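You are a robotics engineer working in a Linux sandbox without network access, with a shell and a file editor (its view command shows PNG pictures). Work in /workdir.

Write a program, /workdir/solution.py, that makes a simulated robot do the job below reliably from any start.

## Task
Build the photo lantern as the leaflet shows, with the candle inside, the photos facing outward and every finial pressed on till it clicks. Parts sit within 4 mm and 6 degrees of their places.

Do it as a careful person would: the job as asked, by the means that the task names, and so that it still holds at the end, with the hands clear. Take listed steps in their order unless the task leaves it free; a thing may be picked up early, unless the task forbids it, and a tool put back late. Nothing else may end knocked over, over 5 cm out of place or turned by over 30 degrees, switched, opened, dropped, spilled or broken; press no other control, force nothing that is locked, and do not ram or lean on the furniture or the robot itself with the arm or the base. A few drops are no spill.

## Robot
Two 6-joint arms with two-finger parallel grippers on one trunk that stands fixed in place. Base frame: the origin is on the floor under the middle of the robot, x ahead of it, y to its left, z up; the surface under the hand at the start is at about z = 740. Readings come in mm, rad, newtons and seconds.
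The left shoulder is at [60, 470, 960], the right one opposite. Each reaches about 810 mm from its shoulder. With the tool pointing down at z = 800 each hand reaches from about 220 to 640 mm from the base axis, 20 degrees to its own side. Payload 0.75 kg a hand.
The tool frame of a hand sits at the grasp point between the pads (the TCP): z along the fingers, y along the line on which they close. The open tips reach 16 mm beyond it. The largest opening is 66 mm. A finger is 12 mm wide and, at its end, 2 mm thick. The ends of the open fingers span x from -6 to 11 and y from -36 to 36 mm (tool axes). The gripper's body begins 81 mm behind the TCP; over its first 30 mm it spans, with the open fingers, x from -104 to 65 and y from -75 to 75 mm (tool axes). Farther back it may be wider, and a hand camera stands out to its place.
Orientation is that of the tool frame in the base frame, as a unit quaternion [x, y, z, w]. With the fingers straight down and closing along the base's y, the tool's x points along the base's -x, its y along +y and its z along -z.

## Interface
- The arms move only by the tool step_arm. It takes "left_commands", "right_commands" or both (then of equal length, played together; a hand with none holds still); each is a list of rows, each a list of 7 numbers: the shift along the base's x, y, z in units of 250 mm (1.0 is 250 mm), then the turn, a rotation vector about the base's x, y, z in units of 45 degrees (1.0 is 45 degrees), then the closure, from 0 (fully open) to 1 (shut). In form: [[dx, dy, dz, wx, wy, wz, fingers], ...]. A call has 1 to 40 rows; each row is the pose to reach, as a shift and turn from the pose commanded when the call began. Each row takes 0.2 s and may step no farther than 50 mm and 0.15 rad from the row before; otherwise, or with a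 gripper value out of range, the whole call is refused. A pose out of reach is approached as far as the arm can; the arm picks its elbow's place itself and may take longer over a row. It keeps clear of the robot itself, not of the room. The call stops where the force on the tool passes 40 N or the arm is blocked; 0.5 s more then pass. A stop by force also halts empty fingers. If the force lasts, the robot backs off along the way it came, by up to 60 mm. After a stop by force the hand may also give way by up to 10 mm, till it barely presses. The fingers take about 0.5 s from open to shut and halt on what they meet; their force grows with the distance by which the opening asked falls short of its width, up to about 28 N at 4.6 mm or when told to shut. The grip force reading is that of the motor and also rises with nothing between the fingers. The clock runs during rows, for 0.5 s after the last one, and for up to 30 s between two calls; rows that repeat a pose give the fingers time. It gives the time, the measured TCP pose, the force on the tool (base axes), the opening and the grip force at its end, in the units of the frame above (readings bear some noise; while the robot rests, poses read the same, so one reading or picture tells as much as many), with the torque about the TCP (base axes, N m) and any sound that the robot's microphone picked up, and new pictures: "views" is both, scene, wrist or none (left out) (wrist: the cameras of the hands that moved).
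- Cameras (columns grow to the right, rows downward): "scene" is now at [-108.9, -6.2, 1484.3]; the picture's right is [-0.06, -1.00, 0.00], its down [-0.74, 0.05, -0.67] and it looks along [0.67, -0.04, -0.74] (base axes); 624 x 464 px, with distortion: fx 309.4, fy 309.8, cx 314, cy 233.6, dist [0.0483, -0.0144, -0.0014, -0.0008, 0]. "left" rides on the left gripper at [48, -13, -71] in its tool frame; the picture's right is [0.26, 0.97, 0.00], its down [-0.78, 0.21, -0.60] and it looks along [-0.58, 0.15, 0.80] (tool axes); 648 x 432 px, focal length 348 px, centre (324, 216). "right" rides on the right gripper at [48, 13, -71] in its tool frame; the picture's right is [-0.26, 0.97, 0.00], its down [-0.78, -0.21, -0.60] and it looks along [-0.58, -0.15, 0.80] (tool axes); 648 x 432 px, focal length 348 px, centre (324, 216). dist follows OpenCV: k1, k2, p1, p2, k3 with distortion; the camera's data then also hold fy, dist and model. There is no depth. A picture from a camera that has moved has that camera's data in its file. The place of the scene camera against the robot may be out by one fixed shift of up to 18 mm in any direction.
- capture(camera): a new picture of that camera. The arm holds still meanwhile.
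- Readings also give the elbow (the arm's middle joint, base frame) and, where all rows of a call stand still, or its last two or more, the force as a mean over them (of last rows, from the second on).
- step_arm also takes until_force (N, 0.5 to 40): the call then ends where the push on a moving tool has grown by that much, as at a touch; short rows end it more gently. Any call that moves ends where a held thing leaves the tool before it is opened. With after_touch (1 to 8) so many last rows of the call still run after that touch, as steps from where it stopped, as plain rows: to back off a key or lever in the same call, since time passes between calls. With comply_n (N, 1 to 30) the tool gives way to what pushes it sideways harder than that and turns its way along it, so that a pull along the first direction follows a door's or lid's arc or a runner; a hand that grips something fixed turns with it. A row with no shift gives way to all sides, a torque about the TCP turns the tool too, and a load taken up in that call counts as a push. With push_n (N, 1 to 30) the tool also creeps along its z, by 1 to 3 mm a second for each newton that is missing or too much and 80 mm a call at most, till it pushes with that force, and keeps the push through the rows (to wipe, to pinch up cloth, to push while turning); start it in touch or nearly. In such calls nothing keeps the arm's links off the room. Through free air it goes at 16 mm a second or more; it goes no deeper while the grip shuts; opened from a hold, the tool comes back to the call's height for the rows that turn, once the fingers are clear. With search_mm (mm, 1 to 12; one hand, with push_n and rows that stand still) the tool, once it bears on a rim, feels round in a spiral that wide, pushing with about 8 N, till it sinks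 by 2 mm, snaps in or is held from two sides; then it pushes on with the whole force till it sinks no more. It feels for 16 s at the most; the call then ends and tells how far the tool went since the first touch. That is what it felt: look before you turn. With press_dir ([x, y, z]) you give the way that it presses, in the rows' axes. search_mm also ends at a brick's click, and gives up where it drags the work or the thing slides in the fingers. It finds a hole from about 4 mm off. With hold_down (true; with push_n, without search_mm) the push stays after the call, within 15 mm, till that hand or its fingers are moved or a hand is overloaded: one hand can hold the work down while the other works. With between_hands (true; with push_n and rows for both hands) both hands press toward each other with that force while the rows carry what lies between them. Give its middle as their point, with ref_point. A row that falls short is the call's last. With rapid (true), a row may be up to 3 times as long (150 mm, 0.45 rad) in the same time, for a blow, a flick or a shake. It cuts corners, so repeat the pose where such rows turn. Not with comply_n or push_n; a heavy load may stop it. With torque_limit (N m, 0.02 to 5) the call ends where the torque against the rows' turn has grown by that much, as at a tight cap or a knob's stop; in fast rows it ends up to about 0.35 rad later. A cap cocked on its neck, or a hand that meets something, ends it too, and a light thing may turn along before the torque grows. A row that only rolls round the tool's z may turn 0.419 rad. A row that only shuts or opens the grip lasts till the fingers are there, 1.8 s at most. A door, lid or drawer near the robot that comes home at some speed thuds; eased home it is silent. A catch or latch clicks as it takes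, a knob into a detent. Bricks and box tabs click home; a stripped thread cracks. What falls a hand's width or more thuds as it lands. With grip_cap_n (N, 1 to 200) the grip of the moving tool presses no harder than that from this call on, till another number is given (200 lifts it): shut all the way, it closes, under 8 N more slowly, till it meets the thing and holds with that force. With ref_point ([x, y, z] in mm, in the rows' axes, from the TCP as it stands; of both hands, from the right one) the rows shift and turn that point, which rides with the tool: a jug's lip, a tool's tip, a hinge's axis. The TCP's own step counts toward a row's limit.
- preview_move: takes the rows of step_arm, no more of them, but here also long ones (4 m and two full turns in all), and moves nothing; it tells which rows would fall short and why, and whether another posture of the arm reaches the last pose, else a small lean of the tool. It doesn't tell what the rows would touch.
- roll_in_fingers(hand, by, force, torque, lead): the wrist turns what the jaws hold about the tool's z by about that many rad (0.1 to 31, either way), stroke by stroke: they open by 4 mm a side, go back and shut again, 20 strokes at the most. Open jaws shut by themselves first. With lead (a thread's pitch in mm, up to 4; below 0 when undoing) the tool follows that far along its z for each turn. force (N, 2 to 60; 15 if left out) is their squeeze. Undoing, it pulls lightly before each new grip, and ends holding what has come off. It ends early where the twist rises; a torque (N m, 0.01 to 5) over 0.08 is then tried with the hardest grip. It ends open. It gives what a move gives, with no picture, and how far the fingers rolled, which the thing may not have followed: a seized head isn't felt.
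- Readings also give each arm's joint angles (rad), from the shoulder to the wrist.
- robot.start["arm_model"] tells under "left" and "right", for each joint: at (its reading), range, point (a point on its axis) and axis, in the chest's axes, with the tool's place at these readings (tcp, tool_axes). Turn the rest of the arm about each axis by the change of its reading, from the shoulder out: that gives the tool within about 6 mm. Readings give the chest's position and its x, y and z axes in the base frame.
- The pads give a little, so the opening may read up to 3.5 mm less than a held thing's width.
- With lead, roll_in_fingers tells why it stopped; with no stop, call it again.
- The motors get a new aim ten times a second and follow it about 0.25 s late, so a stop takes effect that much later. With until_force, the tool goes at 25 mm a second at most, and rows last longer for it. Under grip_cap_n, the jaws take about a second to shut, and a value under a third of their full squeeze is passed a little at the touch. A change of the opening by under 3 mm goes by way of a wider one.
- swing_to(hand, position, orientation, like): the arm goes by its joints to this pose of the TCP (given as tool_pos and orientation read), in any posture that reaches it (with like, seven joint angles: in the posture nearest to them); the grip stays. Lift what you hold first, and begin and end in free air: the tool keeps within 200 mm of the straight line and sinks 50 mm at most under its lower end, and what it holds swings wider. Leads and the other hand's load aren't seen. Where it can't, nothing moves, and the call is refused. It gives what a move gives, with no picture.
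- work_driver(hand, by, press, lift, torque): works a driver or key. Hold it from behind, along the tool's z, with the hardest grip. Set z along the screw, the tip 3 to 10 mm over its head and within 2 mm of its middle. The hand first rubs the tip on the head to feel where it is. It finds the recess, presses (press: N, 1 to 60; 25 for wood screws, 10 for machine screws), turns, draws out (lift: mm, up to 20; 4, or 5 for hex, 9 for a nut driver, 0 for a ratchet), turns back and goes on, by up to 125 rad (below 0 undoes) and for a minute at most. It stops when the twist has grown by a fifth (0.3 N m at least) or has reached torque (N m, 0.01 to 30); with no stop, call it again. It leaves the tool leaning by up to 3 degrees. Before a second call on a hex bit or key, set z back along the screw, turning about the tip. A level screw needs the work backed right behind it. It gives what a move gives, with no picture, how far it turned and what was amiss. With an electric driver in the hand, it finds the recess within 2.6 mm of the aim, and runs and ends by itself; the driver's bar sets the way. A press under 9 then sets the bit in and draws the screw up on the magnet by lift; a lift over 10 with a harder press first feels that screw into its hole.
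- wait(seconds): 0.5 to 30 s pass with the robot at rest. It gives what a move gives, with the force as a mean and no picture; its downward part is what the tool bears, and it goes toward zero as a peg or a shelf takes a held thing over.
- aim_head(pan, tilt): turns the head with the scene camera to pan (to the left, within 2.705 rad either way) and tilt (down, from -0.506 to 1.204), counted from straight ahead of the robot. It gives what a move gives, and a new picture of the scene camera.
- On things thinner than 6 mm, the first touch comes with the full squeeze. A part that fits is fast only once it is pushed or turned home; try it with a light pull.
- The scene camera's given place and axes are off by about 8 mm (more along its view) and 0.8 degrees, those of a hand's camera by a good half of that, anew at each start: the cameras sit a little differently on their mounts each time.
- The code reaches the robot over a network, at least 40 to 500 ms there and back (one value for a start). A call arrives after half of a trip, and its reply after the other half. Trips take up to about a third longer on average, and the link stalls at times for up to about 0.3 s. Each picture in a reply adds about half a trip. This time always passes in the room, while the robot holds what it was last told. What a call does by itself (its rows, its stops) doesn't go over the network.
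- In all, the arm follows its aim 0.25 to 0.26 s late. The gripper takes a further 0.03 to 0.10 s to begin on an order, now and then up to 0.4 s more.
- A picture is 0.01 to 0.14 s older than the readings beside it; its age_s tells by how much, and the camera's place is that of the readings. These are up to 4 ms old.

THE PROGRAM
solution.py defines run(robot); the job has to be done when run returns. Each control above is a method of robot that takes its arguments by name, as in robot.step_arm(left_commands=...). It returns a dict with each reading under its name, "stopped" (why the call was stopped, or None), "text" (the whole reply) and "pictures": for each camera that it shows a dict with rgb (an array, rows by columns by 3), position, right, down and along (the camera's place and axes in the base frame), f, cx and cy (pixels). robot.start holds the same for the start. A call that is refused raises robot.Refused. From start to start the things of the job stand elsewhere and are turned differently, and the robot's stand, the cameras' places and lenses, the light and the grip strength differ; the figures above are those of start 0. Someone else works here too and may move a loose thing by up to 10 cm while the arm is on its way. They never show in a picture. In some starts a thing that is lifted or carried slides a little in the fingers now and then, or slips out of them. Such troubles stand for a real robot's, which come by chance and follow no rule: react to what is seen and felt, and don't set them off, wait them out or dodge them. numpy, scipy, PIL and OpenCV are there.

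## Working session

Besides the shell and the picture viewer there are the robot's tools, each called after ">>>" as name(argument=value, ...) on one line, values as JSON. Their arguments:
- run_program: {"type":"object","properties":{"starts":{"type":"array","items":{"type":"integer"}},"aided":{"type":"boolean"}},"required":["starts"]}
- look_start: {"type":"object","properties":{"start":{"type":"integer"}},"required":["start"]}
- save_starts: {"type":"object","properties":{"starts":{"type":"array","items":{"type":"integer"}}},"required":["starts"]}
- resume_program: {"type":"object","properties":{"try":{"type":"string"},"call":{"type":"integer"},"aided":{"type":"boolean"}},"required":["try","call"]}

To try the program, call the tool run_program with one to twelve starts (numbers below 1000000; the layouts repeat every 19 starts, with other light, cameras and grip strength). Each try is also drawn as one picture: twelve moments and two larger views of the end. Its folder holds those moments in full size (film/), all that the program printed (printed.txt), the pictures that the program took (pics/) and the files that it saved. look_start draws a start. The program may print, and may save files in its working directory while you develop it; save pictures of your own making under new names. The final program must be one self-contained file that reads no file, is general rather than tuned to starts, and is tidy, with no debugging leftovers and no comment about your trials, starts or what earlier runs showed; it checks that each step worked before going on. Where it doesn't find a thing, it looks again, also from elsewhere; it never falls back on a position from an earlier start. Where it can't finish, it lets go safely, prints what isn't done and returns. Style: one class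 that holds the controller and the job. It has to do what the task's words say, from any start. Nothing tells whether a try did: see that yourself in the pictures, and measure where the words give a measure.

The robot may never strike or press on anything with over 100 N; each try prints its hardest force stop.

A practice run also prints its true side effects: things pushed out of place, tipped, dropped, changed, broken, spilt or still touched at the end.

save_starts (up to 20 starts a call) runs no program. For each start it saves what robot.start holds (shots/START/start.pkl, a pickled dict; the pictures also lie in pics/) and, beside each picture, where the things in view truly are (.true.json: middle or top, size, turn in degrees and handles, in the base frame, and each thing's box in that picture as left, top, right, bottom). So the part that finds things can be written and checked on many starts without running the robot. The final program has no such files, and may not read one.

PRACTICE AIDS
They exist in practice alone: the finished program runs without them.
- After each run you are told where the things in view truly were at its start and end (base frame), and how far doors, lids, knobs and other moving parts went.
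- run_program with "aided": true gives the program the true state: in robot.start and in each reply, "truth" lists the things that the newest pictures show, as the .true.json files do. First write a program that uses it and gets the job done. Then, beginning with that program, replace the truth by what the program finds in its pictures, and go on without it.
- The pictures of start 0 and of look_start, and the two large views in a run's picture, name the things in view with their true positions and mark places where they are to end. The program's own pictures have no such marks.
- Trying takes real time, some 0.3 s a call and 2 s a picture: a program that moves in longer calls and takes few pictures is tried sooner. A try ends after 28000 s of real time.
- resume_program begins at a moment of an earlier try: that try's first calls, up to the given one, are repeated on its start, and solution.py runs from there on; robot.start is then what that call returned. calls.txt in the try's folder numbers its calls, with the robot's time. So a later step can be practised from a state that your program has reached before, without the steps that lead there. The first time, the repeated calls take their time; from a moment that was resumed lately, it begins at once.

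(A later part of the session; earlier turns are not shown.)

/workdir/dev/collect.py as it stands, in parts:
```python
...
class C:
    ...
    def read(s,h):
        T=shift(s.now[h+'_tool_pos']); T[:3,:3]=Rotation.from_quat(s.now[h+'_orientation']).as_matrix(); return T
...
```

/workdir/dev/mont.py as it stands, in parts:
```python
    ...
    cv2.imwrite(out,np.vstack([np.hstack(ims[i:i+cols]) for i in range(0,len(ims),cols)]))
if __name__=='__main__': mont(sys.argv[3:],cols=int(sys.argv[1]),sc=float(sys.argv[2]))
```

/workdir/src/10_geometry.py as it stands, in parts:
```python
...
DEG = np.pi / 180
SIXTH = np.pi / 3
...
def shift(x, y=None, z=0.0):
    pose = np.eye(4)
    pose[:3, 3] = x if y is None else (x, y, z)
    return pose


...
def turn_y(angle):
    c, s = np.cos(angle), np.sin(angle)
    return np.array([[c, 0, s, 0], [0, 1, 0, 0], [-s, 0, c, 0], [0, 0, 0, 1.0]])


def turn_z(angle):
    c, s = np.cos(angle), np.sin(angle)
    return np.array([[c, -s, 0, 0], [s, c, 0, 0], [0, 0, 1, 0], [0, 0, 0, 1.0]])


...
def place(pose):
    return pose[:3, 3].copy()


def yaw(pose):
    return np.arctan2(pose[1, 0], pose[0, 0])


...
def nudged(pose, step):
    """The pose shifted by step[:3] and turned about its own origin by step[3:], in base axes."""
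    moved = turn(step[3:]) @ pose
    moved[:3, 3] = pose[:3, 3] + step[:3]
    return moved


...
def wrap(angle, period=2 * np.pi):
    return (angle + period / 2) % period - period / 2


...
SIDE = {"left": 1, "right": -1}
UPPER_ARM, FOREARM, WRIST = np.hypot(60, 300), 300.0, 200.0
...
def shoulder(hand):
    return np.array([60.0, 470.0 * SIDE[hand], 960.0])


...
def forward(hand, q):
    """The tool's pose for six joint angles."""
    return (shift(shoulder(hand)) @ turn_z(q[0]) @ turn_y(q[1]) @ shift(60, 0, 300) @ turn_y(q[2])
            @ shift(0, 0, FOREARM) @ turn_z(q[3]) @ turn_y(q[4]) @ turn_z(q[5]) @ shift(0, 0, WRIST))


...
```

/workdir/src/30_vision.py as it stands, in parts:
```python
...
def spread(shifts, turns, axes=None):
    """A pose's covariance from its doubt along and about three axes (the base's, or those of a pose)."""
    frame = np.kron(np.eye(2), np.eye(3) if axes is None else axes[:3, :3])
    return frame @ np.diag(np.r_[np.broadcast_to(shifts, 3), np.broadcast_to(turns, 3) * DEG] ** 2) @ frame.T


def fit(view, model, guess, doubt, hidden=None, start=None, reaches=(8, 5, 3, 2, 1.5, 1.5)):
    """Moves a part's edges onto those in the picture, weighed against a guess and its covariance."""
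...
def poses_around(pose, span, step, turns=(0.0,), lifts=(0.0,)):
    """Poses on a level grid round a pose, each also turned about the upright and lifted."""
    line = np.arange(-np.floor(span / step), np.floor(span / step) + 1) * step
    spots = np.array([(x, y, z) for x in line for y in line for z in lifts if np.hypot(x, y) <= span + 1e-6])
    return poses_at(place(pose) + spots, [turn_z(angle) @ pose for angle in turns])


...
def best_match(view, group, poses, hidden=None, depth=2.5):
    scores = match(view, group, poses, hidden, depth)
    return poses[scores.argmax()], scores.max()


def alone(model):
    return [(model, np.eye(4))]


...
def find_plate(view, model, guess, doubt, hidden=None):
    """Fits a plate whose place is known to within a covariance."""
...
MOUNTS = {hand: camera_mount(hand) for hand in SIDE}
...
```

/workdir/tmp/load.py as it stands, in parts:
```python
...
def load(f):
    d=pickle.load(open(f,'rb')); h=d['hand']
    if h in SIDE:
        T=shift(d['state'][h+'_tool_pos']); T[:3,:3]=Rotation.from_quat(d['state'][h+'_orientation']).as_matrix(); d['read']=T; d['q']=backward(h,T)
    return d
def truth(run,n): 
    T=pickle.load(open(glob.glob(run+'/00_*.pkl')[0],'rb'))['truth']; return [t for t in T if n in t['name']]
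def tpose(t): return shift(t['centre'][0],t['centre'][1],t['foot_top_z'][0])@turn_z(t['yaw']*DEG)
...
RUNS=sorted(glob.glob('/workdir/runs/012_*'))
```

```bash
cd /workdir && cat src/30_vision.py && cat tmp/load.py tmp/cal.py dev/collect.py
```

```text
# ---------------------------------------------------------------- seeing

MAT_TINT = np.array([-0.39, 0.0, -0.20])
RED, BLUE, LIGHT, WARM = (1, 0, 0), (0, 1, 0), (0, 0, 1), (1, 0.3, 0)
COLOURS = {  # ramps (measure, its value for "not at all", its value for "fully"), all of which must hold
    "mat": [(RED, -0.15, -0.28), (BLUE, -0.45, -0.33), (BLUE, 0.1, -0.03)],
    "wood": [(RED, 0.0, 0.07), (RED, 0.3, 0.21), (BLUE, -0.1, -0.19), (BLUE, -0.62, -0.5), (LIGHT, 0.1, 0.45)],
    "rack": [(RED, 0.12, 0.2), (RED, 0.45, 0.35), (BLUE, -0.66, -0.54), (LIGHT, -0.6, -0.3), (LIGHT, 0.65, 0.4)],
    "brown": [(RED, 0.02, 0.24), (BLUE, -0.8, -0.62), (LIGHT, 0.6, -0.5)],
    "white": [(RED, -0.16, -0.05), (RED, 0.13, 0.06), (BLUE, -0.33, -0.22), (BLUE, 0.1, 0.03), (LIGHT, 0.0, 0.5)],
    "gold": [(RED, -0.1, 0.08), (WARM, 0.2, 0.08), (BLUE, -0.42, -0.75)],
    "blue": [(RED, -0.1, -0.3), (BLUE, 0.05, 0.35)],
    "orange": [(RED, 0.25, 0.42), (BLUE, -0.42, -0.65)],
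    "green": [(RED, -0.25, -0.42), (BLUE, -0.28, -0.5)],
}


def make_view(picture, pose=None):
    """A picture made ready for measuring: free of distortion and with its colours told against the mat's."""
    rgb = np.asarray(picture["rgb"], np.float32)
    f, centre = picture["f"], np.array([picture["cx"], picture["cy"]], float) - 0.5
    if picture.get("dist") is not None:
        given = np.array([[f, 0, centre[0]], [0, picture.get("fy", f), centre[1]], [0, 0, 1]])
        square = np.array([[f, 0, centre[0]], [0, f, centre[1]], [0, 0, 1]])
        rgb = cv2.undistort(rgb, given, np.asarray(picture["dist"], float), None, square)
    if pose is None:
        pose = shift(picture["position"])
        axes = np.stack([picture["right"], picture["down"], picture["along"]], 1)
        pose[:3, :3] = Rotation.from_matrix(axes).as_matrix()
    logs = np.log(cv2.GaussianBlur(rgb, (0, 0), 0.6) + 2)
    mat = (2 * logs[..., 1] - logs[..., 0] - logs[..., 2] > 0.35) & (logs[..., 1] > logs[..., 0] + 0.15) & (rgb[..., 1] > 30)
    logs -= np.median(logs[mat], 0) if mat.sum() > 3000 else np.log(95) + MAT_TINT
    logs += MAT_TINT.astype(np.float32)
    return SimpleNamespace(rgb=rgb, f=f, centre=centre, pose=pose, maps={}, hidden=np.zeros(rgb.shape[:2], np.uint8),
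                           red=logs[..., 0] - logs[..., 1], blue=logs[..., 2] - logs[..., 1], light=logs[..., 1])


def likeness(view, colour):
    """How much each pixel looks like a colour, from 0 to 1."""
    if colour == "card":
        return np.maximum.reduce([likeness(view, name) for name in SLIDES])
    if colour not in view.maps:
        result = np.ones(view.light.shape, np.float32)
        for (to_red, to_blue, to_light), none, full in COLOURS[colour]:
            value = to_red * view.red + to_blue * view.blue + to_light * view.light
            result = np.minimum(result, np.clip((value - none) / (full - none), 0, 1))
        view.maps[colour] = result.astype(np.float32)
    return view.maps[colour]


def project(view, points):
    local = carry(inverse(view.pose), points)
    return local[..., :2] / np.maximum(local[..., 2:], 1.0) * view.f + view.centre


def on_plane(view, pixels, height):
    """The points at a height that show in these pixels."""
    pixels = np.asarray(pixels, float)
    rays = np.concatenate([(pixels - view.centre) / view.f, np.ones_like(pixels[..., :1])], -1) @ view.pose[:3, :3].T
    return place(view.pose) + rays * ((height - view.pose[2, 3]) / np.minimum(rays[..., 2:], -1e-3))


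def sample(image, pixels, outside=np.nan):
    flat = np.asarray(pixels, np.float32).reshape(-1, 2)
    padded = np.resize(flat, (-(-len(flat) // 1024), 1024, 2))
    values = cv2.remap(image, padded, None, cv2.INTER_LINEAR, borderValue=(outside,) * 4)
    return values.reshape((-1,) + image.shape[2:])[:len(flat)].reshape(np.shape(pixels)[:-1] + image.shape[2:])


def cover(view, solids, margin=2):
    """The pixels that the hand's own fingers or these convex solids hide."""
    mask = view.hidden.copy()
    for corners in solids:
        corners = corners[carry(inverse(view.pose), corners)[:, 2] > 5]
        if len(corners) > 2:
            hull = cv2.convexHull(np.round(np.clip(project(view, corners), -5e3, 5e3)).astype(np.int32))
            cv2.fillConvexPoly(mask, hull, 1)
    return cv2.dilate(mask, np.ones((2 * margin + 1,) * 2, np.uint8))


def solids_of(model, pose):
    return [carry(pose, corners) for corners in model.solids]


def outline(view, model, pose):
    """Points of a part (in its own frame) that lie on edges in the picture, and the outward normals there."""
    if model.rims is not None:
        points, out = model.rims[:, 0], model.rims[:, 1]
        here = project(view, carry(pose, points))
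        along = project(view, carry(pose, points + 0.1 * np.cross(out, UP))) - here
        normals = along[:, ::-1] * [1, -1] / (np.linalg.norm(along, axis=1, keepdims=True) + 1e-9)
        return points, normals * np.sign(((project(view, carry(pose, points + 0.1 * out)) - here) * normals).sum(1))[:, None]
    pixels = [project(view, corners).astype(np.float32) for corners in solids_of(model, pose)]
    hulls = [cv2.convexHull(p, returnPoints=False)[:, 0] for p in pixels]
    points, normals = [], []
    for k, (corners, hull) in enumerate(zip(model.solids, hulls)):
        start, end = pixels[k][hull], pixels[k][np.roll(hull, -1)]
        lengths = np.linalg.norm(end - start, axis=1) + 1e-9
        ends = np.cumsum(lengths)
        count = int(np.clip(ends[-1] / 3, 16, 220))
        stations = (np.arange(count) + 0.5) / count * ends[-1]
        edge = np.searchsorted(ends, stations)
        share = 1 - (ends[edge] - stations) / lengths[edge]
        depth = np.maximum(carry(inverse(view.pose) @ pose, corners)[:, 2], 1.0)
        near, far = hull[edge], np.roll(hull, -1)[edge]
        at = start[edge] + share[:, None] * (end - start)[edge]
        share = share * depth[near] / (share * depth[near] + (1 - share) * depth[far])
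        normal = ((end - start) / lengths[:, None])[edge][:, ::-1] * [1, -1]
        normal *= np.sign(((at - pixels[k].mean(0)) * normal).sum(1))[:, None]
        free = np.ones(count, bool)
        for other in set(range(len(hulls))) - {k}:
            free &= [cv2.pointPolygonTest(pixels[other][hulls[other]], tuple(map(float, p)), True) < -1.5 for p in at]
        points.append((corners[near] + share[:, None] * (corners[far] - corners[near]))[free])
        normals.append(normal[free])
    return np.concatenate(points), np.concatenate(normals)


def find_edges(view, model, pixels, normals, reach):
    """How far along each normal the part's colour ends, and whether it does so there."""
    offsets = np.arange(-reach - 2.5, reach + 2.6, 0.5)
    spots = pixels[:, None] + normals[:, None] * offsets[:, None]
    like = sample(view.light * 1.6 if model.rims is not None else likeness(view, model.colour), spots)
    rgb = sample(view.rgb, spots)
    n = len(offsets) - 10
    drop = sum(like[:, k:k + n] - like[:, 10 - k:10 - k + n] for k in (1, 2, 3)) / 3
    slope = np.linalg.norm(rgb[:, 2:] - rgb[:, :-2], axis=2)
    slope = np.nan_to_num(slope + np.roll(slope, 1, 1) / 2 + np.roll(slope, -1, 1) / 2) / 2
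    score = np.nan_to_num(np.clip(drop, 0, 1)) * np.sqrt(slope[:, 4:-4]) * np.exp(-0.5 * (offsets[5:-5] / (reach + 1)) ** 2)
    rows, best = np.arange(len(pixels)), score.argmax(1)
    peak = best + 4 + np.stack([slope[rows, best + 4 + k] for k in range(-2, 3)], 1).argmax(1) - 2
    a, b, c = slope[rows, peak - 1], slope[rows, peak], slope[rows, peak + 1]
    found = offsets[peak + 1] + 0.5 * np.clip(0.5 * (a - c) / np.minimum(a - 2 * b + c, -1e-6), -1, 1)
    return found, (np.nan_to_num(drop[rows, best]) > 0.2) & (b > 3)


def spread(shifts, turns, axes=None):
    """A pose's covariance from its doubt along and about three axes (the base's, or those of a pose)."""
    frame = np.kron(np.eye(2), np.eye(3) if axes is None else axes[:3, :3])
    return frame @ np.diag(np.r_[np.broadcast_to(shifts, 3), np.broadcast_to(turns, 3) * DEG] ** 2) @ frame.T


def fit(view, model, guess, doubt, hidden=None, start=None, reaches=(8, 5, 3, 2, 1.5, 1.5)):
    """Moves a part's edges onto those in the picture, weighed against a guess and its covariance."""
    pose, prior = (guess if start is None else start), np.linalg.inv(doubt)
    hidden = cover(view, []) if hidden is None else hidden
    result = SimpleNamespace(pose=pose, doubt=doubt, share=0.0, count=0, seen=0)
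    for reach in reaches:
        points, normals = outline(view, model, pose)
        pixels = project(view, carry(pose, points))
        shown = (sample(hidden, pixels, 1) == 0) & (sample(hidden, pixels + 3 * normals, 1) == 0)
        if shown.sum() < 8:
            return result
        points, normals, pixels = points[shown], normals[shown], pixels[shown]
        offsets, good = find_edges(view, model, pixels, normals, reach)
        targets = pixels + normals * offsets[:, None]
        scale = max(0.45, reach / 4)
        for _ in range(4):
            world = carry(pose, points)
            local = carry(inverse(view.pose), world)
            misses = ((targets - project(view, world)) * normals).sum(1)
            slopes = np.c_[normals, -(normals * local[:, :2]).sum(1) / local[:, 2]] * (view.f / local[:, 2:]) @ view.pose[:3, :3].T
            jacobian = np.c_[slopes, np.cross(world - place(pose), slopes)]
            weights = good / (1 + (misses / scale) ** 2) ** 2 / scale ** 2 * min(1.0, 80 / len(points))
            information = jacobian.T @ (jacobian * weights[:, None]) + prior
            pose = nudged(pose, np.linalg.solve(information, jacobian.T @ (weights * misses) + prior @ gap(pose, guess)))
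        agree = good & (np.abs(misses) < 1.0)
        result = SimpleNamespace(pose=pose, doubt=np.linalg.inv(information), share=agree.mean(), count=int(agree.sum()),
                                 seen=len(points), pixels=targets, agree=agree, misses=misses, points=points)
    return result


def poses_around(pose, span, step, turns=(0.0,), lifts=(0.0,)):
    """Poses on a level grid round a pose, each also turned about the upright and lifted."""
    line = np.arange(-np.floor(span / step), np.floor(span / step) + 1) * step
    spots = np.array([(x, y, z) for x in line for y in line for z in lifts if np.hypot(x, y) <= span + 1e-6])
    return poses_at(place(pose) + spots, [turn_z(angle) @ pose for angle in turns])


def poses_at(spots, attitudes):
    poses = np.tile(np.array(attitudes), (len(spots), 1, 1))
    poses[:, :3, 3] = np.repeat(spots, len(attitudes), axis=0)
    return poses


def match(view, group, poses, hidden=None, depth=2.5):
    """Scores poses of a group of (model, pose in the group) by the colours just in and outside their outlines."""
    hidden = cover(view, []) if hidden is None else hidden
    usual, scores = poses[len(poses) // 2], np.zeros(len(poses))
    for model, local in group:
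        points, normals = outline(view, model, usual @ local)
        if model.rims is not None:
            rim = np.linalg.norm(points[:, :2], axis=1) > 80
            rim &= (points * model.rims[:, 1]).sum(1) > 86
            points, normals = points[rim], normals[rim]
        keep = slice(None, None, max(1, len(points) * len(group) // 100))
        world, normals = carry(usual @ local, points[keep]), normals[keep]
        across = normals @ view.pose[:3, :2].T * carry(inverse(view.pose), world)[:, 2:] * depth / view.f
        like = cv2.GaussianBlur(likeness(view, model.colour), (0, 0), depth / 2)
        like[hidden > 0] = np.nan
        inner, outer = (sample(like, project(view, carry(inverse(usual), world + side * across)
                                             @ poses[:, :3, :3].transpose(0, 2, 1) + poses[:, None, :3, 3]))
                        for side in (-1, 1))
        scores += np.nan_to_num(inner - outer).mean(1) / len(group)
    return scores


def best_match(view, group, poses, hidden=None, depth=2.5):
    scores = match(view, group, poses, hidden, depth)
    return poses[scores.argmax()], scores.max()


def alone(model):
    return [(model, np.eye(4))]


def mat_outline(view):
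    """The corners of the mat on the table."""
    mask = cv2.morphologyEx((likeness(view, "mat") > 0.5).astype(np.uint8), cv2.MORPH_OPEN, np.ones((3, 3)))
    _, labels, stats, _ = cv2.connectedComponentsWithStats(mask)
    rows, columns = np.nonzero(labels == 1 + stats[1:, cv2.CC_STAT_AREA].argmax())
    return on_plane(view, cv2.convexHull(np.c_[columns, rows].astype(np.int32))[:, 0], TABLE)


def inside(corners, point):
    """How far a point lies inside a level polygon; below 0 outside."""
    return cv2.pointPolygonTest(corners[:, :2].astype(np.float32), (float(point[0]), float(point[1])), True)


def candidates(view, mat, group, colour, height, turns, count, spacing, hidden=None):
    """The best poses, with scores, of a group that stands somewhere on the mat and shows a colour at a height."""
    spots = np.array([(x, y, TABLE) for x in np.arange(mat[:, 0].min(), 800, 7.0) for y in np.arange(-750, 750, 7.0)])
    like = cv2.dilate(likeness(view, colour), np.ones((3, 3)))
    spots = spots[sample(like, project(view, spots + height * UP), 0) > 0.5]
    spots = spots[[inside(mat, spot) > 0 for spot in spots]] if len(spots) else spots
    if not len(spots):
        return []
    poses = poses_at(spots, [turn_z(angle) for angle in turns])
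    scores, found = match(view, group, poses, hidden, 1.2), []
    while len(found) < count and scores.max() > 0:
        top = poses[scores.argmax()]
        spins = np.linspace(-4, 4, 9) * DEG if len(turns) > 1 else (0.0,)
        found.append(best_match(view, group, poses_around(top, 8, 2, spins), hidden, 1.2))
        scores[np.linalg.norm(poses[:, :3, 3] - place(top), axis=1) < spacing] = 0
    return found


def find_plate(view, model, guess, doubt, hidden=None):
    """Fits a plate whose place is known to within a covariance."""
    sigma = np.sqrt(np.diag(doubt))
    start = guess
    if sigma[0] > 3:
        lifts = (-25.0, 0.0, 25.0) if sigma[2] > 5 else (0.0,)
        turns = np.arange(-1, 1.01, 1 / 3) * min(3 * sigma[5], 27 * DEG)
        start = best_match(view, alone(model), poses_around(guess, 3 * sigma[0], 6, turns, lifts), hidden, 7)[0]
        start = best_match(view, alone(model), poses_around(start, 6, 2, np.arange(-6, 7, 1.5) * DEG), hidden, 4)[0]
    reaches = (16, 12, 8, 5, 3, 2, 1.5, 1.5) if sigma[2] > 2 else (6, 4, 2, 1.5, 1.5)
    return fit(view, model, guess, doubt, hidden, start, reaches)


# ---------------------------------------------------------------- how the arms truly stand

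# An arm's errors: six joint offsets, a shift of its foot, and a shift and a turn of its camera.
ERROR_SPREAD = np.r_[np.array([1.2, 0.5, 0.5, 3.0, 3.0, 3.0]) * DEG, 6, 6, 6, 4, 4, 4, np.full(3, 0.45 * DEG)]
MOUNTS = {hand: camera_mount(hand) for hand in SIDE}


def true_tool(hand, joints, errors):
    return shift(errors[6:9]) @ forward(hand, joints + errors[:6])


def true_mount(hand, errors):
    return nudged(MOUNTS[hand], errors[9:])


def calibrate(sightings, errors):
    """The errors of both arms that explain sightings of level plates; those of one spot show the same pose."""
    spots = list(dict.fromkeys(s.spot for s in sightings))
    firsts = [next(s for s in sightings if s.spot == spot) for spot in spots]
    seen = [true_tool(s.hand, s.joints, errors[s.hand]) @ true_mount(s.hand, errors[s.hand]) @ s.plate for s in firsts]
    whiten = [np.linalg.cholesky(np.linalg.inv(s.doubt + spread([0.15, 0.15, 0.2], 0.07))).T for s in sightings]

    def unpack(x):
        return dict(zip(SIDE, x[:30].reshape(2, 15) * ERROR_SPREAD))

    def misfit(x):
        trial, rows = unpack(x), [x[:30]]
        mounts = {hand: true_mount(hand, trial[hand]) for hand in SIDE}
        for s, weight in zip(sightings, whiten):
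            at = x[30 + 3 * spots.index(s.spot):][:3]
            plate = true_tool(s.hand, s.joints, trial[s.hand]) @ mounts[s.hand] @ s.plate
            rows.append(weight @ np.r_[place(plate) - (at[0], at[1], s.height), -plate[1, 2], plate[0, 2],
                                       wrap(yaw(plate) - at[2] * DEG, SIXTH)])
        return np.concatenate(rows)

    start = np.concatenate([errors[hand] / ERROR_SPREAD for hand in SIDE] + [(*p[:2, 3], yaw(p) / DEG) for p in seen])
    solved = least_squares(misfit, start, loss="soft_l1", f_scale=2.0, max_nfev=25)
    return unpack(solved.x), solved.fun[30:].reshape(-1, 6)
import pickle,glob,sys,time
for f in sorted(glob.glob('/workdir/src/[123]*.py')): exec(open(f).read())
np.set_printoptions(linewidth=220,suppress=True,precision=2)
def load(f):
    d=pickle.load(open(f,'rb')); h=d['hand']
    if h in SIDE:
        T=shift(d['state'][h+'_tool_pos']); T[:3,:3]=Rotation.from_quat(d['state'][h+'_orientation']).as_matrix(); d['read']=T; d['q']=backward(h,T)
    return d
def truth(run,n): 
    T=pickle.load(open(glob.glob(run+'/00_*.pkl')[0],'rb'))['truth']; return [t for t in T if n in t['name']]
def tpose(t): return shift(t['centre'][0],t['centre'][1],t['foot_top_z'][0])@turn_z(t['yaw']*DEG)
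def draw(view,fits=(),lines=(),sc=1):
    im=np.clip(view.rgb[...,::-1],0,255).astype(np.uint8).copy()
    if sc!=1: im=cv2.resize(im,None,fx=sc,fy=sc,interpolation=cv2.INTER_CUBIC)
    for model,pose in lines:
        p,n=outline(view,model,pose)
        for u in (project(view,carry(pose,p))+.5)*sc-.5: cv2.circle(im,(int(round(u[0])),int(round(u[1]))),0 if sc<2 else 1,(255,255,0),-1)
    for r in fits:
        if hasattr(r,'pixels'):
            for u,a in zip((r.pixels+.5)*sc-.5,r.agree): cv2.circle(im,(int(round(u[0])),int(round(u[1]))),1,(0,255,0) if a else (0,0,255),-1)
    return im if view.rgb.shape[0]!=432 else im[::-1,::-1].copy()
def sheet(ims,cols=3,sc=1.,out='/workdir/tmp/a.png'):
    ims=[cv2.resize(i,None,fx=sc,fy=sc,interpolation=cv2.INTER_AREA) if sc!=1 else i for i in ims]
    H=max(i.shape[0] for i in ims);W=max(i.shape[1] for i in ims); ims=[cv2.copyMakeBorder(i,0,H-i.shape[0],0,W-i.shape[1],0) for i in ims]
    while len(ims)%cols: ims.append(ims[0]*0)
    cv2.imwrite(out,np.vstack([np.hstack(ims[i:i+cols]) for i in range(0,len(ims),cols)]))
RUNS=sorted(glob.glob('/workdir/runs/012_*'))
exec(open('/workdir/tmp/load.py').read())
out={};ims=[]
for run in RUNS:
    t0=time.time(); E={h:np.zeros(15) for h in SIDE}; S=[]; q=[]
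    G={'base':tpose(truth(run,'base')[0]),'top':tpose(truth(run,'top')[0])}
    rng=np.random.default_rng(0)
    for k in G: G[k]=nudged(G[k],np.r_[rng.normal(0,15,2),0,0,0,rng.normal(0,.05)])
    for f in sorted(glob.glob(run+'/*_base_*.pkl')+glob.glob(run+'/*_top_*.pkl')):
        d=load(f); h=d['hand']; n=f.split('_')[-2]; M=BASE if n=='base' else TOP
        v=make_view(d,true_tool(h,d['q'],E[h])@true_mount(h,E[h])); k=sum(s.hand==h for s in S)
        doubt=spread([28,28,20],[6,6,9]) if k==0 or not any(s.spot==n for s in S) else spread([12,12,10],[3,3,4]) if k<3 else spread([5,5,3],1.5)
        r=find_plate(v,M,G[n],doubt); q.append(r.share)
        if r.share<.6: ims.append(draw(v,[r],[(M,G[n])])); continue
        S.append(SimpleNamespace(hand=h,joints=d['q'],plate=inverse(v.pose)@r.pose,doubt=r.doubt,spot=n,height=TABLE,f=f))
        E,res=calibrate(S,E); p=true_tool(h,d['q'],E[h])@true_mount(h,E[h])@S[-1].plate; G[n]=shift(p[0,3],p[1,3],TABLE)@turn_z(yaw(p))
    print(run[-2:],'%.0fs'%(time.time()-t0),'share',np.array(q),'res',res.std(0),np.abs(res).max().round(1))
    for h in SIDE: print('   ',E[h][:6]/DEG,E[h][6:12],E[h][12:]/DEG)
    print('    base err',gap(tpose(truth(run,'base')[0]),G['base'])[:2],'top err',gap(tpose(truth(run,'top')[0]),G['top'])[:2])
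    out[run]=(E,G,S)
pickle.dump(out,open('/workdir/tmp/cal.pkl','wb'))
if ims: sheet(ims[:9],3,.8)
import pickle,time
np.set_printoptions(linewidth=200,suppress=True,precision=2)
class C:
    def __init__(s,robot):
        s.r=robot; s.now=dict(robot.start); s.u={h:np.zeros(6) for h in SIDE}; s.log=[]; s.n=0; s.cmd={h:s.read(h) for h in SIDE}
    def read(s,h):
        T=shift(s.now[h+'_tool_pos']); T[:3,:3]=Rotation.from_quat(s.now[h+'_orientation']).as_matrix(); return T
    def q(s,h): return backward(h,s.read(h))
    def ok(s,h,T):
        q=backward(h,T); w=place(T)-200*T[:3,2]
        return np.all(q>JOINT_LOW) and np.all(q<JOINT_HIGH) and (w[0]>215 or w[2]>1040)
    def go(s,h,T,grip=0.):
        q0=s.q(h); q1=backward(h,T); d=gap(forward(h,q0),T)
        n=int(np.ceil(max(np.linalg.norm(d[:3])/28,np.linalg.norm(d[3:])/.085,np.abs(q1-q0).max()/.085,1)))
        ts=list(np.arange(1,n)/n)+[1-a/n for a in (.4,.2,.08,.02,0)]
        qs=[q0+(q1-q0)*t for t in ts]
        while qs:
            part,qs=qs[:38],qs[38:]; qp=s.q(h); u=s.u[h].copy(); A=forward(h,qp+u); rows=[]
            for q in part:
                u=np.clip(u+4*(q-qp),-PLAY,PLAY); qp=q; d=gap(A,forward(h,q+u)); rows.append([float(v) for v in np.r_[d[:3]/250,d[3:]/(np.pi/4),grip]])
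            o=s.r.step_arm(**{h+'_commands':rows}); s.now.update(o); s.cmd[h]=nudged(s.cmd[h],d); s.u[h]=np.clip(q+u-s.q(h),-PLAY,PLAY)
            bad=[k for k in o if 'reach' in k]
            if bad or o['stopped']: print('!!',h,bad,o['stopped'],place(T))
            s.log.append(dict(h=h,q0=q0,want=q,q=s.q(h),cmd=backward(h,s.cmd[h]),bad=bool(bad or o['stopped']),last=not qs))
    def snap(s,h,name):
        o=s.r.capture(camera=h); d=dict(o['pictures'][h]); d.update(hand=h,truth=o.get('truth'),keys=list(o),state={k:v for k,v in s.now.items() if k not in('pictures','truth')})
        pickle.dump(d,open('%02d_%s_%s.pkl'%(s.n,name,h),'wb')); s.n+=1; return o
    def aim(s,h,target,dist,head,tilt,roll=0,row=125):
        T=pointing((0,0,0),head,tilt*DEG,roll*DEG); cam=T@camera_mount(h); d=cam[:3,:3]@[0,(row-216)/348,1]; d/=np.linalg.norm(d)
        return shift(np.array(target)-d*dist-place(cam))@T
    def low(s,T): return carry(T,[[0,36,16],[0,-36,16],[65,0,-71],[0,75,-81],[0,-75,-81],[-104,0,-100]])[:,2].min()
    def see(s,h,name,target,dist,dh=0,tilt=0,roll=0,head=None,floor=893,grip=0.):
        for t in range(tilt,56,5):
            for d in range(dist,dist+121,20):
                T=s.aim(h,target,d,(bearing(h,target) if head is None else head)+dh*DEG,t,roll)
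                if s.low(T)>floor and s.ok(h,T):
                    s.go(h,T,grip); s.snap(h,name); return True
def run(robot):
    c=C(robot); t0=time.time()
    park=lambda h:c.go(h,pointing((300,470*SIDE[h],1080),0,0))
    for h in SIDE: park(h)
    robot.aim_head(pan=0.,tilt=.85)
    T=c.snap('scene','park')['truth']; get=lambda n:[np.array(t['centre'],float) for t in T if n in t['name']]
    B=get('base')[0]; B[2]=763.5
    for h in SIDE:
        for dh,tilt,roll in ((0,0,0),(35,20,0),(-35,20,0),(0,5,70),(0,5,-70),(0,25,0)): c.see(h,'base',B,215,dh,tilt,roll)
        if h=='left':
            P=get('top')[0]; P[2]=746
            for dh,tilt,roll in ((0,-10,0),(0,-5,80),(0,-5,-80)): c.see(h,'top',P,220,dh,tilt,roll)
            P=get('pillar'); c.see(h,'prack',np.mean(P,0),260,0,15); c.see(h,'pillar',P[0]+[0,0,10],160,0,20)
        else:
            P=get('slide'); c.see(h,'srack',np.mean(P,0),260,head=0.,tilt=0); c.see(h,'slide',P[0]+[0,0,50],140,head=1.5,tilt=10,grip=.6)
            c.see(h,'slide',P[-1]+[0,0,50],140,head=1.5,tilt=10,grip=.6)
        for n in ('candle','finial'):
            for p in get(n):
                if (p[1]>0)==(h=='left'): c.see(h,n,p,170,0,-5)
        park(h)
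    pickle.dump(c.log,open('log.pkl','wb')); print('real',time.time()-t0,c.n)
```

```bash
cd /workdir && python3 tmp/cal.py
```

```text
19 3s share [0.96 0.99 0.99 1.   1.   0.98 0.98 0.97 0.98 0.74 0.73 0.75 0.78 0.72 0.77] res [0.64 1.21 0.54 0.62 0.74 0.32] 3.2
    [ 0.41  0.12 -0.23 -0.4   0.93  1.02] [ 0.15 -0.63 -1.29 -0.62  3.54 -0.18] [-0.15 -0.37 -0.01]
    [-0.34 -0.17 -0.19  1.21  0.44 -2.59] [-0.15  0.63 -2.04 -1.42 -3.07  6.42] [-0.25 -0.68 -0.03]
    base err [0.43 0.77] top err [-2.61 -2.16]
20 3s share [0.19 0.96 0.95 0.94 0.97 0.98 1.   0.99 0.98 1.   0.99 0.99 1.   1.   0.99] res [1.46 1.46 0.95 0.52 0.76 0.36] 4.1
    [ 0.88 -0.09  0.44 -1.25 -0.19 -0.93] [ 0.52 -1.7   4.04  0.98 -0.65  9.38] [ 0.16  0.12 -0.02]
    [-0.43  0.04 -0.11  0.98 -0.26  0.54] [-0.52  1.7  -0.12  1.81 -4.52 -1.52] [-0.15  0.27  0.06]
    base err [3.03 1.78] top err [-2.42 -2.76]
21 3s share [0.23 0.31 0.99 0.96 0.96 0.99 0.98 0.99 0.98 1.   0.96 0.96 0.99 0.99 0.93] res [0.87 1.39 0.63 0.57 0.84 0.63] 3.3
    [ 0.19 -0.06 -0.48 -0.6   1.51 -2.46] [-0.65  1.52 -3.34 -4.25  0.22  4.28] [ 0.03  0.37 -0.04]
    [-0.6   0.31 -0.05  2.04  0.97  0.93] [ 0.65 -1.52  4.78  6.67 -0.21  0.39] [ 0.36 -0.47  0.04]
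    base err [-2.63  1.89] top err [-2.58 -1.47]
22 3s share [0.18 0.23 0.99 1.   0.93 0.94 0.96 0.93 0.91 0.89 0.95 1.   0.99 0.93 0.96] res [4.   1.45 4.49 0.48 0.95 0.57] 15.7
    [ 1.19  0.46 -1.45 -0.96  4.29  2.05] [ 3.9  -4.1  -4.65 -2.21 -0.35  1.46] [0.41 0.16 0.05]
    [ 1.37 -0.17  0.43 -5.55 -1.71  0.12] [-3.9   4.1  -1.08 -1.82  1.87 -3.68] [-0.08  0.07 -0.02]
    base err [ 2.64 -2.36] top err [-9.32 -5.08]
24 3s share [0.94 0.99 0.99 0.94 0.98 0.99 0.97 1.   0.99 0.85 0.8  0.85 0.78 0.76 0.82] res [1.23 2.97 1.24 0.97 0.83 0.78] 8.3
    [-0.48  0.42 -0.19  4.27  0.08  0.12] [ 0.26 -2.29  0.23 -1.87 -0.51  4.41] [-0.01 -0.05  0.01]
    [ 0.74 -0.25  0.61 -0.33 -3.03 -0.24] [-0.26  2.29 -0.75 -4.46 -3.07 -1.95] [-0.09  0.02  0.01]
    base err [4.17 7.42] top err [-2.96 10.07]
27 3s share [0.95 0.99 0.99 0.96 0.95 0.99 0.98 0.98 0.94 0.97 0.97 0.99 0.98 0.97 0.97] res [2.18 0.74 1.2  1.03 0.89 0.79] 5.8
    [ 0.51 -0.27 -0.44 -4.17 -1.5   1.57] [ 1.1   1.78 -1.06 -1.37 -4.94  0.31] [-0.36 -0.28  0.08]
    [ 0.29  0.29 -0.25 -2.1  -0.03 -0.74] [-1.1  -1.78 -0.25  4.08  0.02 -6.89] [-0.41 -0.07 -0.01]
    base err [ 5.32 -5.62] top err [ 4.8  -9.47]
28 3s share [0.97 1.   0.99 0.98 1.   0.99 0.99 0.99 0.99 0.99 0.99 0.94 0.97 1.   0.97] res [1.27 1.81 0.73 0.75 1.04 0.47] 5.6
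    [-1.1   0.38  0.25  3.77 -1.12 -0.73] [-3.67  0.66  1.7  -0.31  0.    1.97] [-0.11  0.02 -0.02]
    [-1.41 -0.25  0.24  4.96  0.97 -0.99] [ 3.67 -0.66  0.8  -2.6   1.81  6.92] [-0.14 -0.14 -0.05]
    base err [-1.55  3.78] top err [ 2.47 10.81]
31 3s share [0.78 0.8  0.78 0.75 0.8  0.81 0.82 0.71 0.77 0.99 0.99 0.99 0.98 0.95 0.99] res [0.86 0.89 0.69 0.4  0.45 0.64] 2.1
    [-0.13  0.02  0.02  0.83  0.41  3.93] [ 1.02 -0.36 -0.99  5.82 -0.69 -0.3 ] [0.06 0.12 0.07]
    [ 0.88  0.12 -0.18 -1.78 -1.16 -1.18] [-1.02  0.36 -1.95 -2.17 -0.75  4.7 ] [ 0.42 -0.2  -0.02]
    base err [0.62 1.39] top err [-1.85  1.39]
32 3s share [0.97 1.   0.99 1.   0.98 0.99 0.98 0.99 0.97 0.87 0.79 0.81 0.75 0.75 0.82] res [1.15 1.1  1.34 1.18 0.91 0.68] 3.1
    [ 1.11 -0.56 -0.42 -3.85  0.07 -0.73] [ 1.31  2.11 -3.77 -5.5   5.54  6.09] [-0.18  0.22 -0.05]
    [-0.19 -0.37  0.31  0.94 -1.75 -0.25] [-1.31 -2.11  1.16 -1.34 -3.32  0.31] [0.14 0.33 0.02]
    base err [ 4.31 -1.72] top err [ 3.84 -9.45]
33 3s share [0.19 1.   1.   0.99 0.99 0.99 0.96 0.98 1.   0.89 0.91 0.87 0.95 0.93 0.88] res [0.67 0.74 0.74 0.53 0.65 0.41] 1.5
    [-0.98 -0.02  0.16  3.1   0.96  0.37] [-1.36  0.73 -1.16 -0.48  2.97  3.96] [ 0.55  0.13 -0.02]
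    [ 0.01  0.09 -0.48  1.41  1.19 -3.01] [ 1.36 -0.73 -1.01 -3.37  1.2  -2.76] [-0.17  0.01 -0.08]
    base err [-5.19  3.42] top err [-3.15  6.78]
```

View /workdir/start0/pics/000_scene.png

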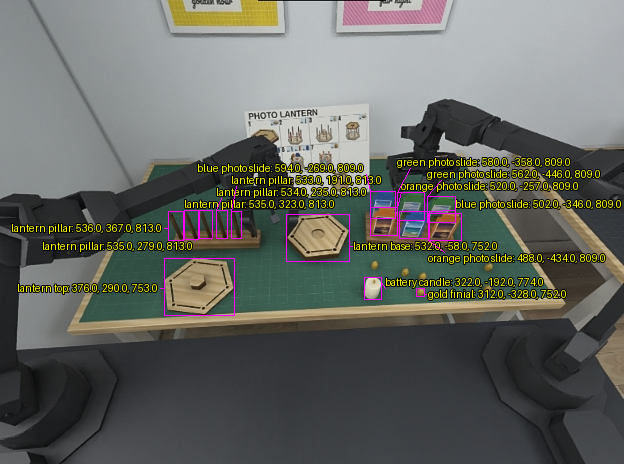

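View /workdir/tmp/a.png

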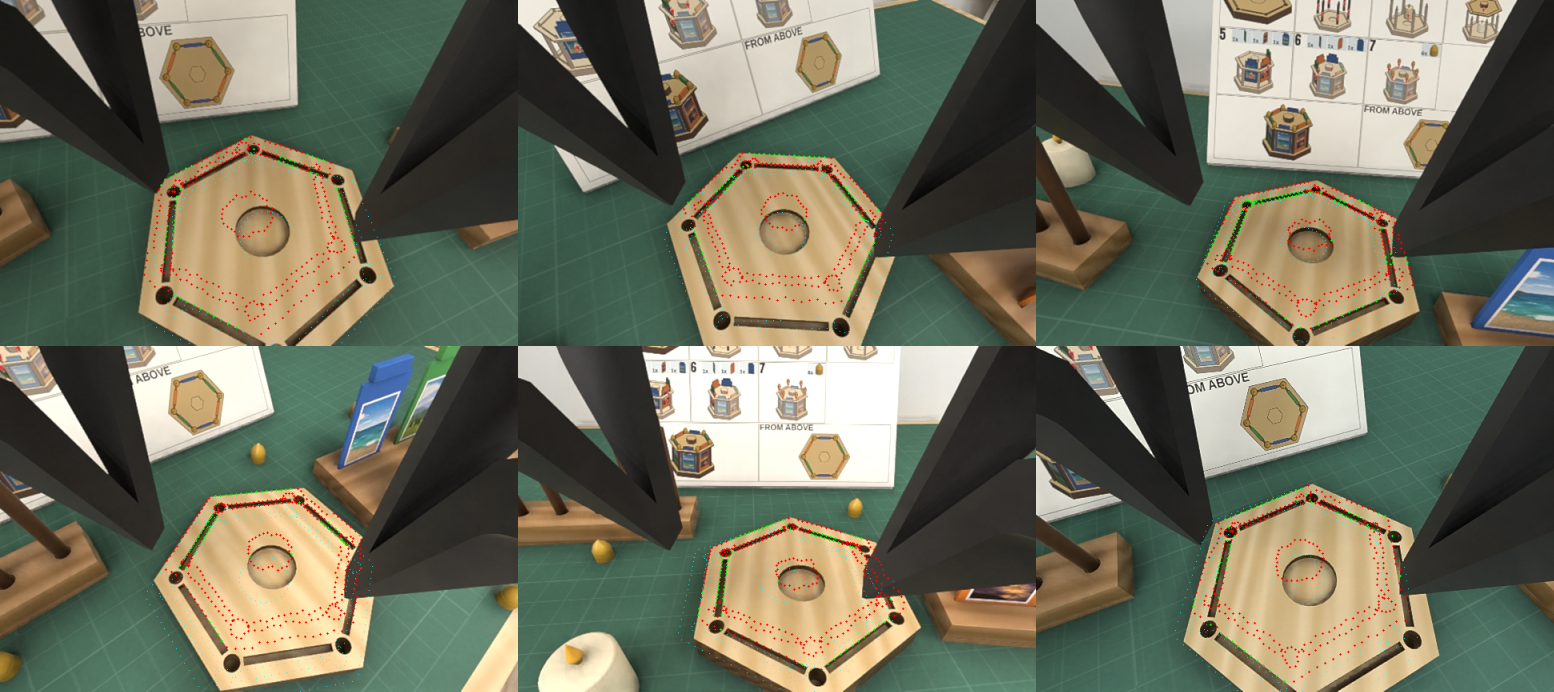

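```bash
cd /workdir && python3 - <<'E'
s=open('src/30_vision.py').read()
old=s[s.index('def find_plate'):s.index('# ---------------------------------------------------------------- how the arms truly stand')]
new='''def find_plate(view, model, guess, doubt, hidden=None):
    """Fits a plate whose place is known to within a covariance."""
    sigma = np.sqrt(np.diag(doubt))
    if sigma[0] <= 3:
        return fit(view, model, guess, doubt, hidden, None, (6, 4, 2, 1.5, 1.5))
    turns = np.arange(-1, 1.01, 1 / 3) * min(3 * sigma[5], 27 * DEG)
    fits = []
    for lift in (0.0, 15.0, -15.0, 30.0, -30.0)[:5 if sigma[2] > 5 else 1]:
        start = best_match(view, alone(model), poses_around(guess, 3 * sigma[0], 6, turns, [lift]), hidden, 7)[0]
        start = best_match(view, alone(model), poses_around(start, 6, 2, np.arange(-6, 7, 1.5) * DEG), hidden, 4)[0]
        fits.append(fit(view, model, guess, doubt, hidden, start, (16, 12, 8, 5, 3, 2, 1.5, 1.5)))
        if fits[-1].share > 0.7:
            break
    return max(fits, key=lambda found: found.share)


'''
open('src/30_vision.py','w').write(s.replace(old,new))
E
python3 tmp/cal.py | grep share
cat > tmp/mod.py <<'E'
exec(open('/workdir/tmp/load.py').read())
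C=pickle.load(open('/workdir/tmp/cal.pkl','rb'))
def mA(h,q,x): return shift(x[6:9]*6)@forward(h,q+x[:6]*np.array([1.2,.5,.5,3,3,3])*DEG)
def mB(h,q,x):
    T=forward(h,q+x[:6]*np.array([1.2,.5,.5,3,3,3])*DEG); T[:3,3]=place(forward(h,q))+x[6:9]*4; return T
def mC(h,q,x):
    T=forward(h,q+x[:6]*np.array([1.2,.5,.5,3,3,3])*DEG); T[:3,3]=place(forward(h,q+x[9:15]*.5*DEG))+x[6:9]*4; return T
def mD(h,q,x): return nudged(forward(h,q),np.r_[x[:3]*4,x[3:6]*3*DEG])
def mE(h,q,x): return nudged(forward(h,q+x[6:12]*.5*DEG),np.r_[x[:3]*4,x[3:6]*3*DEG])
def mF(h,q,x): return forward(h,q+x[:6]*np.array([1.2,1.2,1.2,3,3,3])*DEG)
def mG(h,q,x):
    W=turn_z(q[0])[:3,:3]; return nudged(forward(h,q+x[6:12]*.5*DEG),np.r_[W@x[:3]*4,W@x[3:6]*3*DEG])
def mH(h,q,x):
    W=turn_z(q[0])[:3,:3]; return nudged(forward(h,q+x[:6]*np.array([1.2,.5,.5,3,3,3])*DEG),np.r_[W@x[6:9]*8,0,0,0])
def mI(h,q,x):
    q=q+x[:6]*np.array([1.2,.5,.5,3,3,3])*DEG
    return shift(x[6:9]*6)@(shift(shoulder(h)) @ turn_z(q[0]) @ turn_y(q[1]) @turn_z(x[9]*2*DEG)@ shift(60, 0, 300) @ turn_y(q[2])@ shift(0, 0, FOREARM) @ turn_z(q[3]) @ turn_y(q[4]) @ turn_z(q[5]) @ shift(0, 0, WRIST))
MODELS=dict(A=(mA,9),B=(mB,9),C=(mC,15),D=(mD,6),E=(mE,12),F=(mF,6),G=(mG,12),H=(mH,9),I=(mI,10))
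def solve(run,h,m,n):
    E,G,S=C[run]; S=[s for s in S if s.hand==h]; spots=list(dict.fromkeys(s.spot for s in S))
    TP={k:tpose(truth(run,k)[0]) for k in spots}
    W=[np.linalg.cholesky(np.linalg.inv(s.doubt+spread([.15,.15,.2],.07))).T for s in S]
    def f(x):
        r=[x]; M=nudged(MOUNTS[h],x[n:n+6]*np.r_[4,4,4,np.full(3,.45*DEG)])
        for s,w in zip(S,W):
            a=x[n+6+3*spots.index(s.spot):][:3]*.3; T=TP[s.spot]; p=m(h,s.joints,x)@M@s.plate
            r.append(w@np.r_[place(p)-(T[0,3]+a[0],T[1,3]+a[1],TABLE),-p[1,2],p[0,2],wrap(yaw(p)-yaw(T)-a[2]*DEG,SIXTH)])
        return np.concatenate(r)
    return least_squares(f,np.zeros(n+6+3*len(spots)))
if __name__=='__main__':
  for k,(m,n) in MODELS.items():
    print(k,np.array([[2*solve(run,h,m,n).cost for h in SIDE] for run in RUNS]).round(0).T.astype(int).tolist())
E
python3 tmp/mod.py
```

```text
19 2s share [0.96 0.99 0.99 1.   1.   0.98 0.98 0.97 0.98 0.74 0.73 0.75 0.78 0.72 0.77] res [0.64 1.21 0.54 0.62 0.74 0.32] 3.2
20 2s share [0.95 0.96 0.94 0.94 0.97 0.98 1.   0.99 0.98 1.   0.99 0.99 1.   1.   0.99] res [1.67 1.3  1.18 0.54 0.76 0.46] 5.0
21 3s share [0.94 0.98 0.99 0.96 0.96 0.99 0.98 0.99 0.98 1.   0.96 0.96 0.99 0.99 0.93] res [1.21 1.8  0.65 0.66 0.93 0.67] 5.6
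22 3s share [0.9  0.92 0.99 1.   0.94 0.94 0.96 0.93 0.91 0.89 0.95 1.   0.99 0.93 0.96] res [2.87 5.11 5.34 0.29 0.81 0.75] 20.8
24 2s share [0.94 0.99 0.99 0.94 0.98 0.99 0.97 1.   0.99 0.85 0.8  0.85 0.78 0.76 0.82] res [1.23 2.97 1.24 0.97 0.83 0.78] 8.3
27 2s share [0.95 0.99 0.99 0.96 0.95 0.99 0.98 0.98 0.94 0.97 0.97 0.99 0.98 0.97 0.97] res [2.18 0.74 1.2  1.03 0.89 0.79] 5.8
28 3s share [0.97 1.   0.99 0.98 1.   0.99 0.99 0.99 0.99 0.99 0.99 0.94 0.97 1.   0.97] res [1.27 1.81 0.73 0.75 1.04 0.47] 5.6
31 2s share [0.78 0.8  0.78 0.75 0.8  0.81 0.82 0.71 0.77 0.99 0.99 0.99 0.98 0.95 0.99] res [0.86 0.89 0.69 0.4  0.45 0.64] 2.1
32 2s share [0.97 1.   0.99 1.   0.98 0.99 0.98 0.99 0.97 0.87 0.79 0.81 0.75 0.75 0.82] res [1.15 1.1  1.34 1.18 0.91 0.68] 3.1
33 2s share [0.96 1.   1.   0.99 0.99 0.99 0.96 0.98 1.   0.89 0.91 0.87 0.95 0.93 0.88] res [0.66 0.72 0.76 0.55 0.62 0.4 ] 1.4
A [[35, 90, 95, 642, 75, 105, 108, 21, 90, 34], [30, 32, 26, 36, 147, 57, 18, 32, 55, 17]]
B [[106, 199, 138, 1881, 525, 904, 391, 40, 599, 358], [57, 56, 141, 581, 334, 127, 387, 136, 131, 40]]
C [[35, 96, 78, 705, 112, 137, 131, 21, 89, 69], [30, 30, 44, 109, 172, 61, 103, 39, 55, 19]]
D [[182, 551, 270, 4644, 2777, 4022, 1882, 182, 2584, 1652], [149, 81, 444, 1802, 670, 231, 1088, 452, 381, 190]]
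E [[33, 86, 89, 681, 133, 153, 139, 49, 100, 71], [42, 30, 43, 127, 185, 59, 111, 44, 52, 46]]
F [[44, 141, 105, 825, 101, 418, 154, 42, 241, 185], [33, 45, 34, 41, 201, 57, 21, 43, 92, 17]]
G [[41, 126, 88, 774, 133, 221, 170, 54, 131, 83], [32, 35, 48, 140, 177, 46, 115, 44, 62, 45]]
H [[39, 124, 94, 708, 85, 232, 136, 24, 152, 65], [28, 34, 26, 35, 157, 52, 20, 29, 65, 16]]
I [[35, 90, 90, 632, 75, 104, 103, 21, 90, 33], [18, 32, 24, 31, 147, 47, 15, 28, 48, 15]]
```

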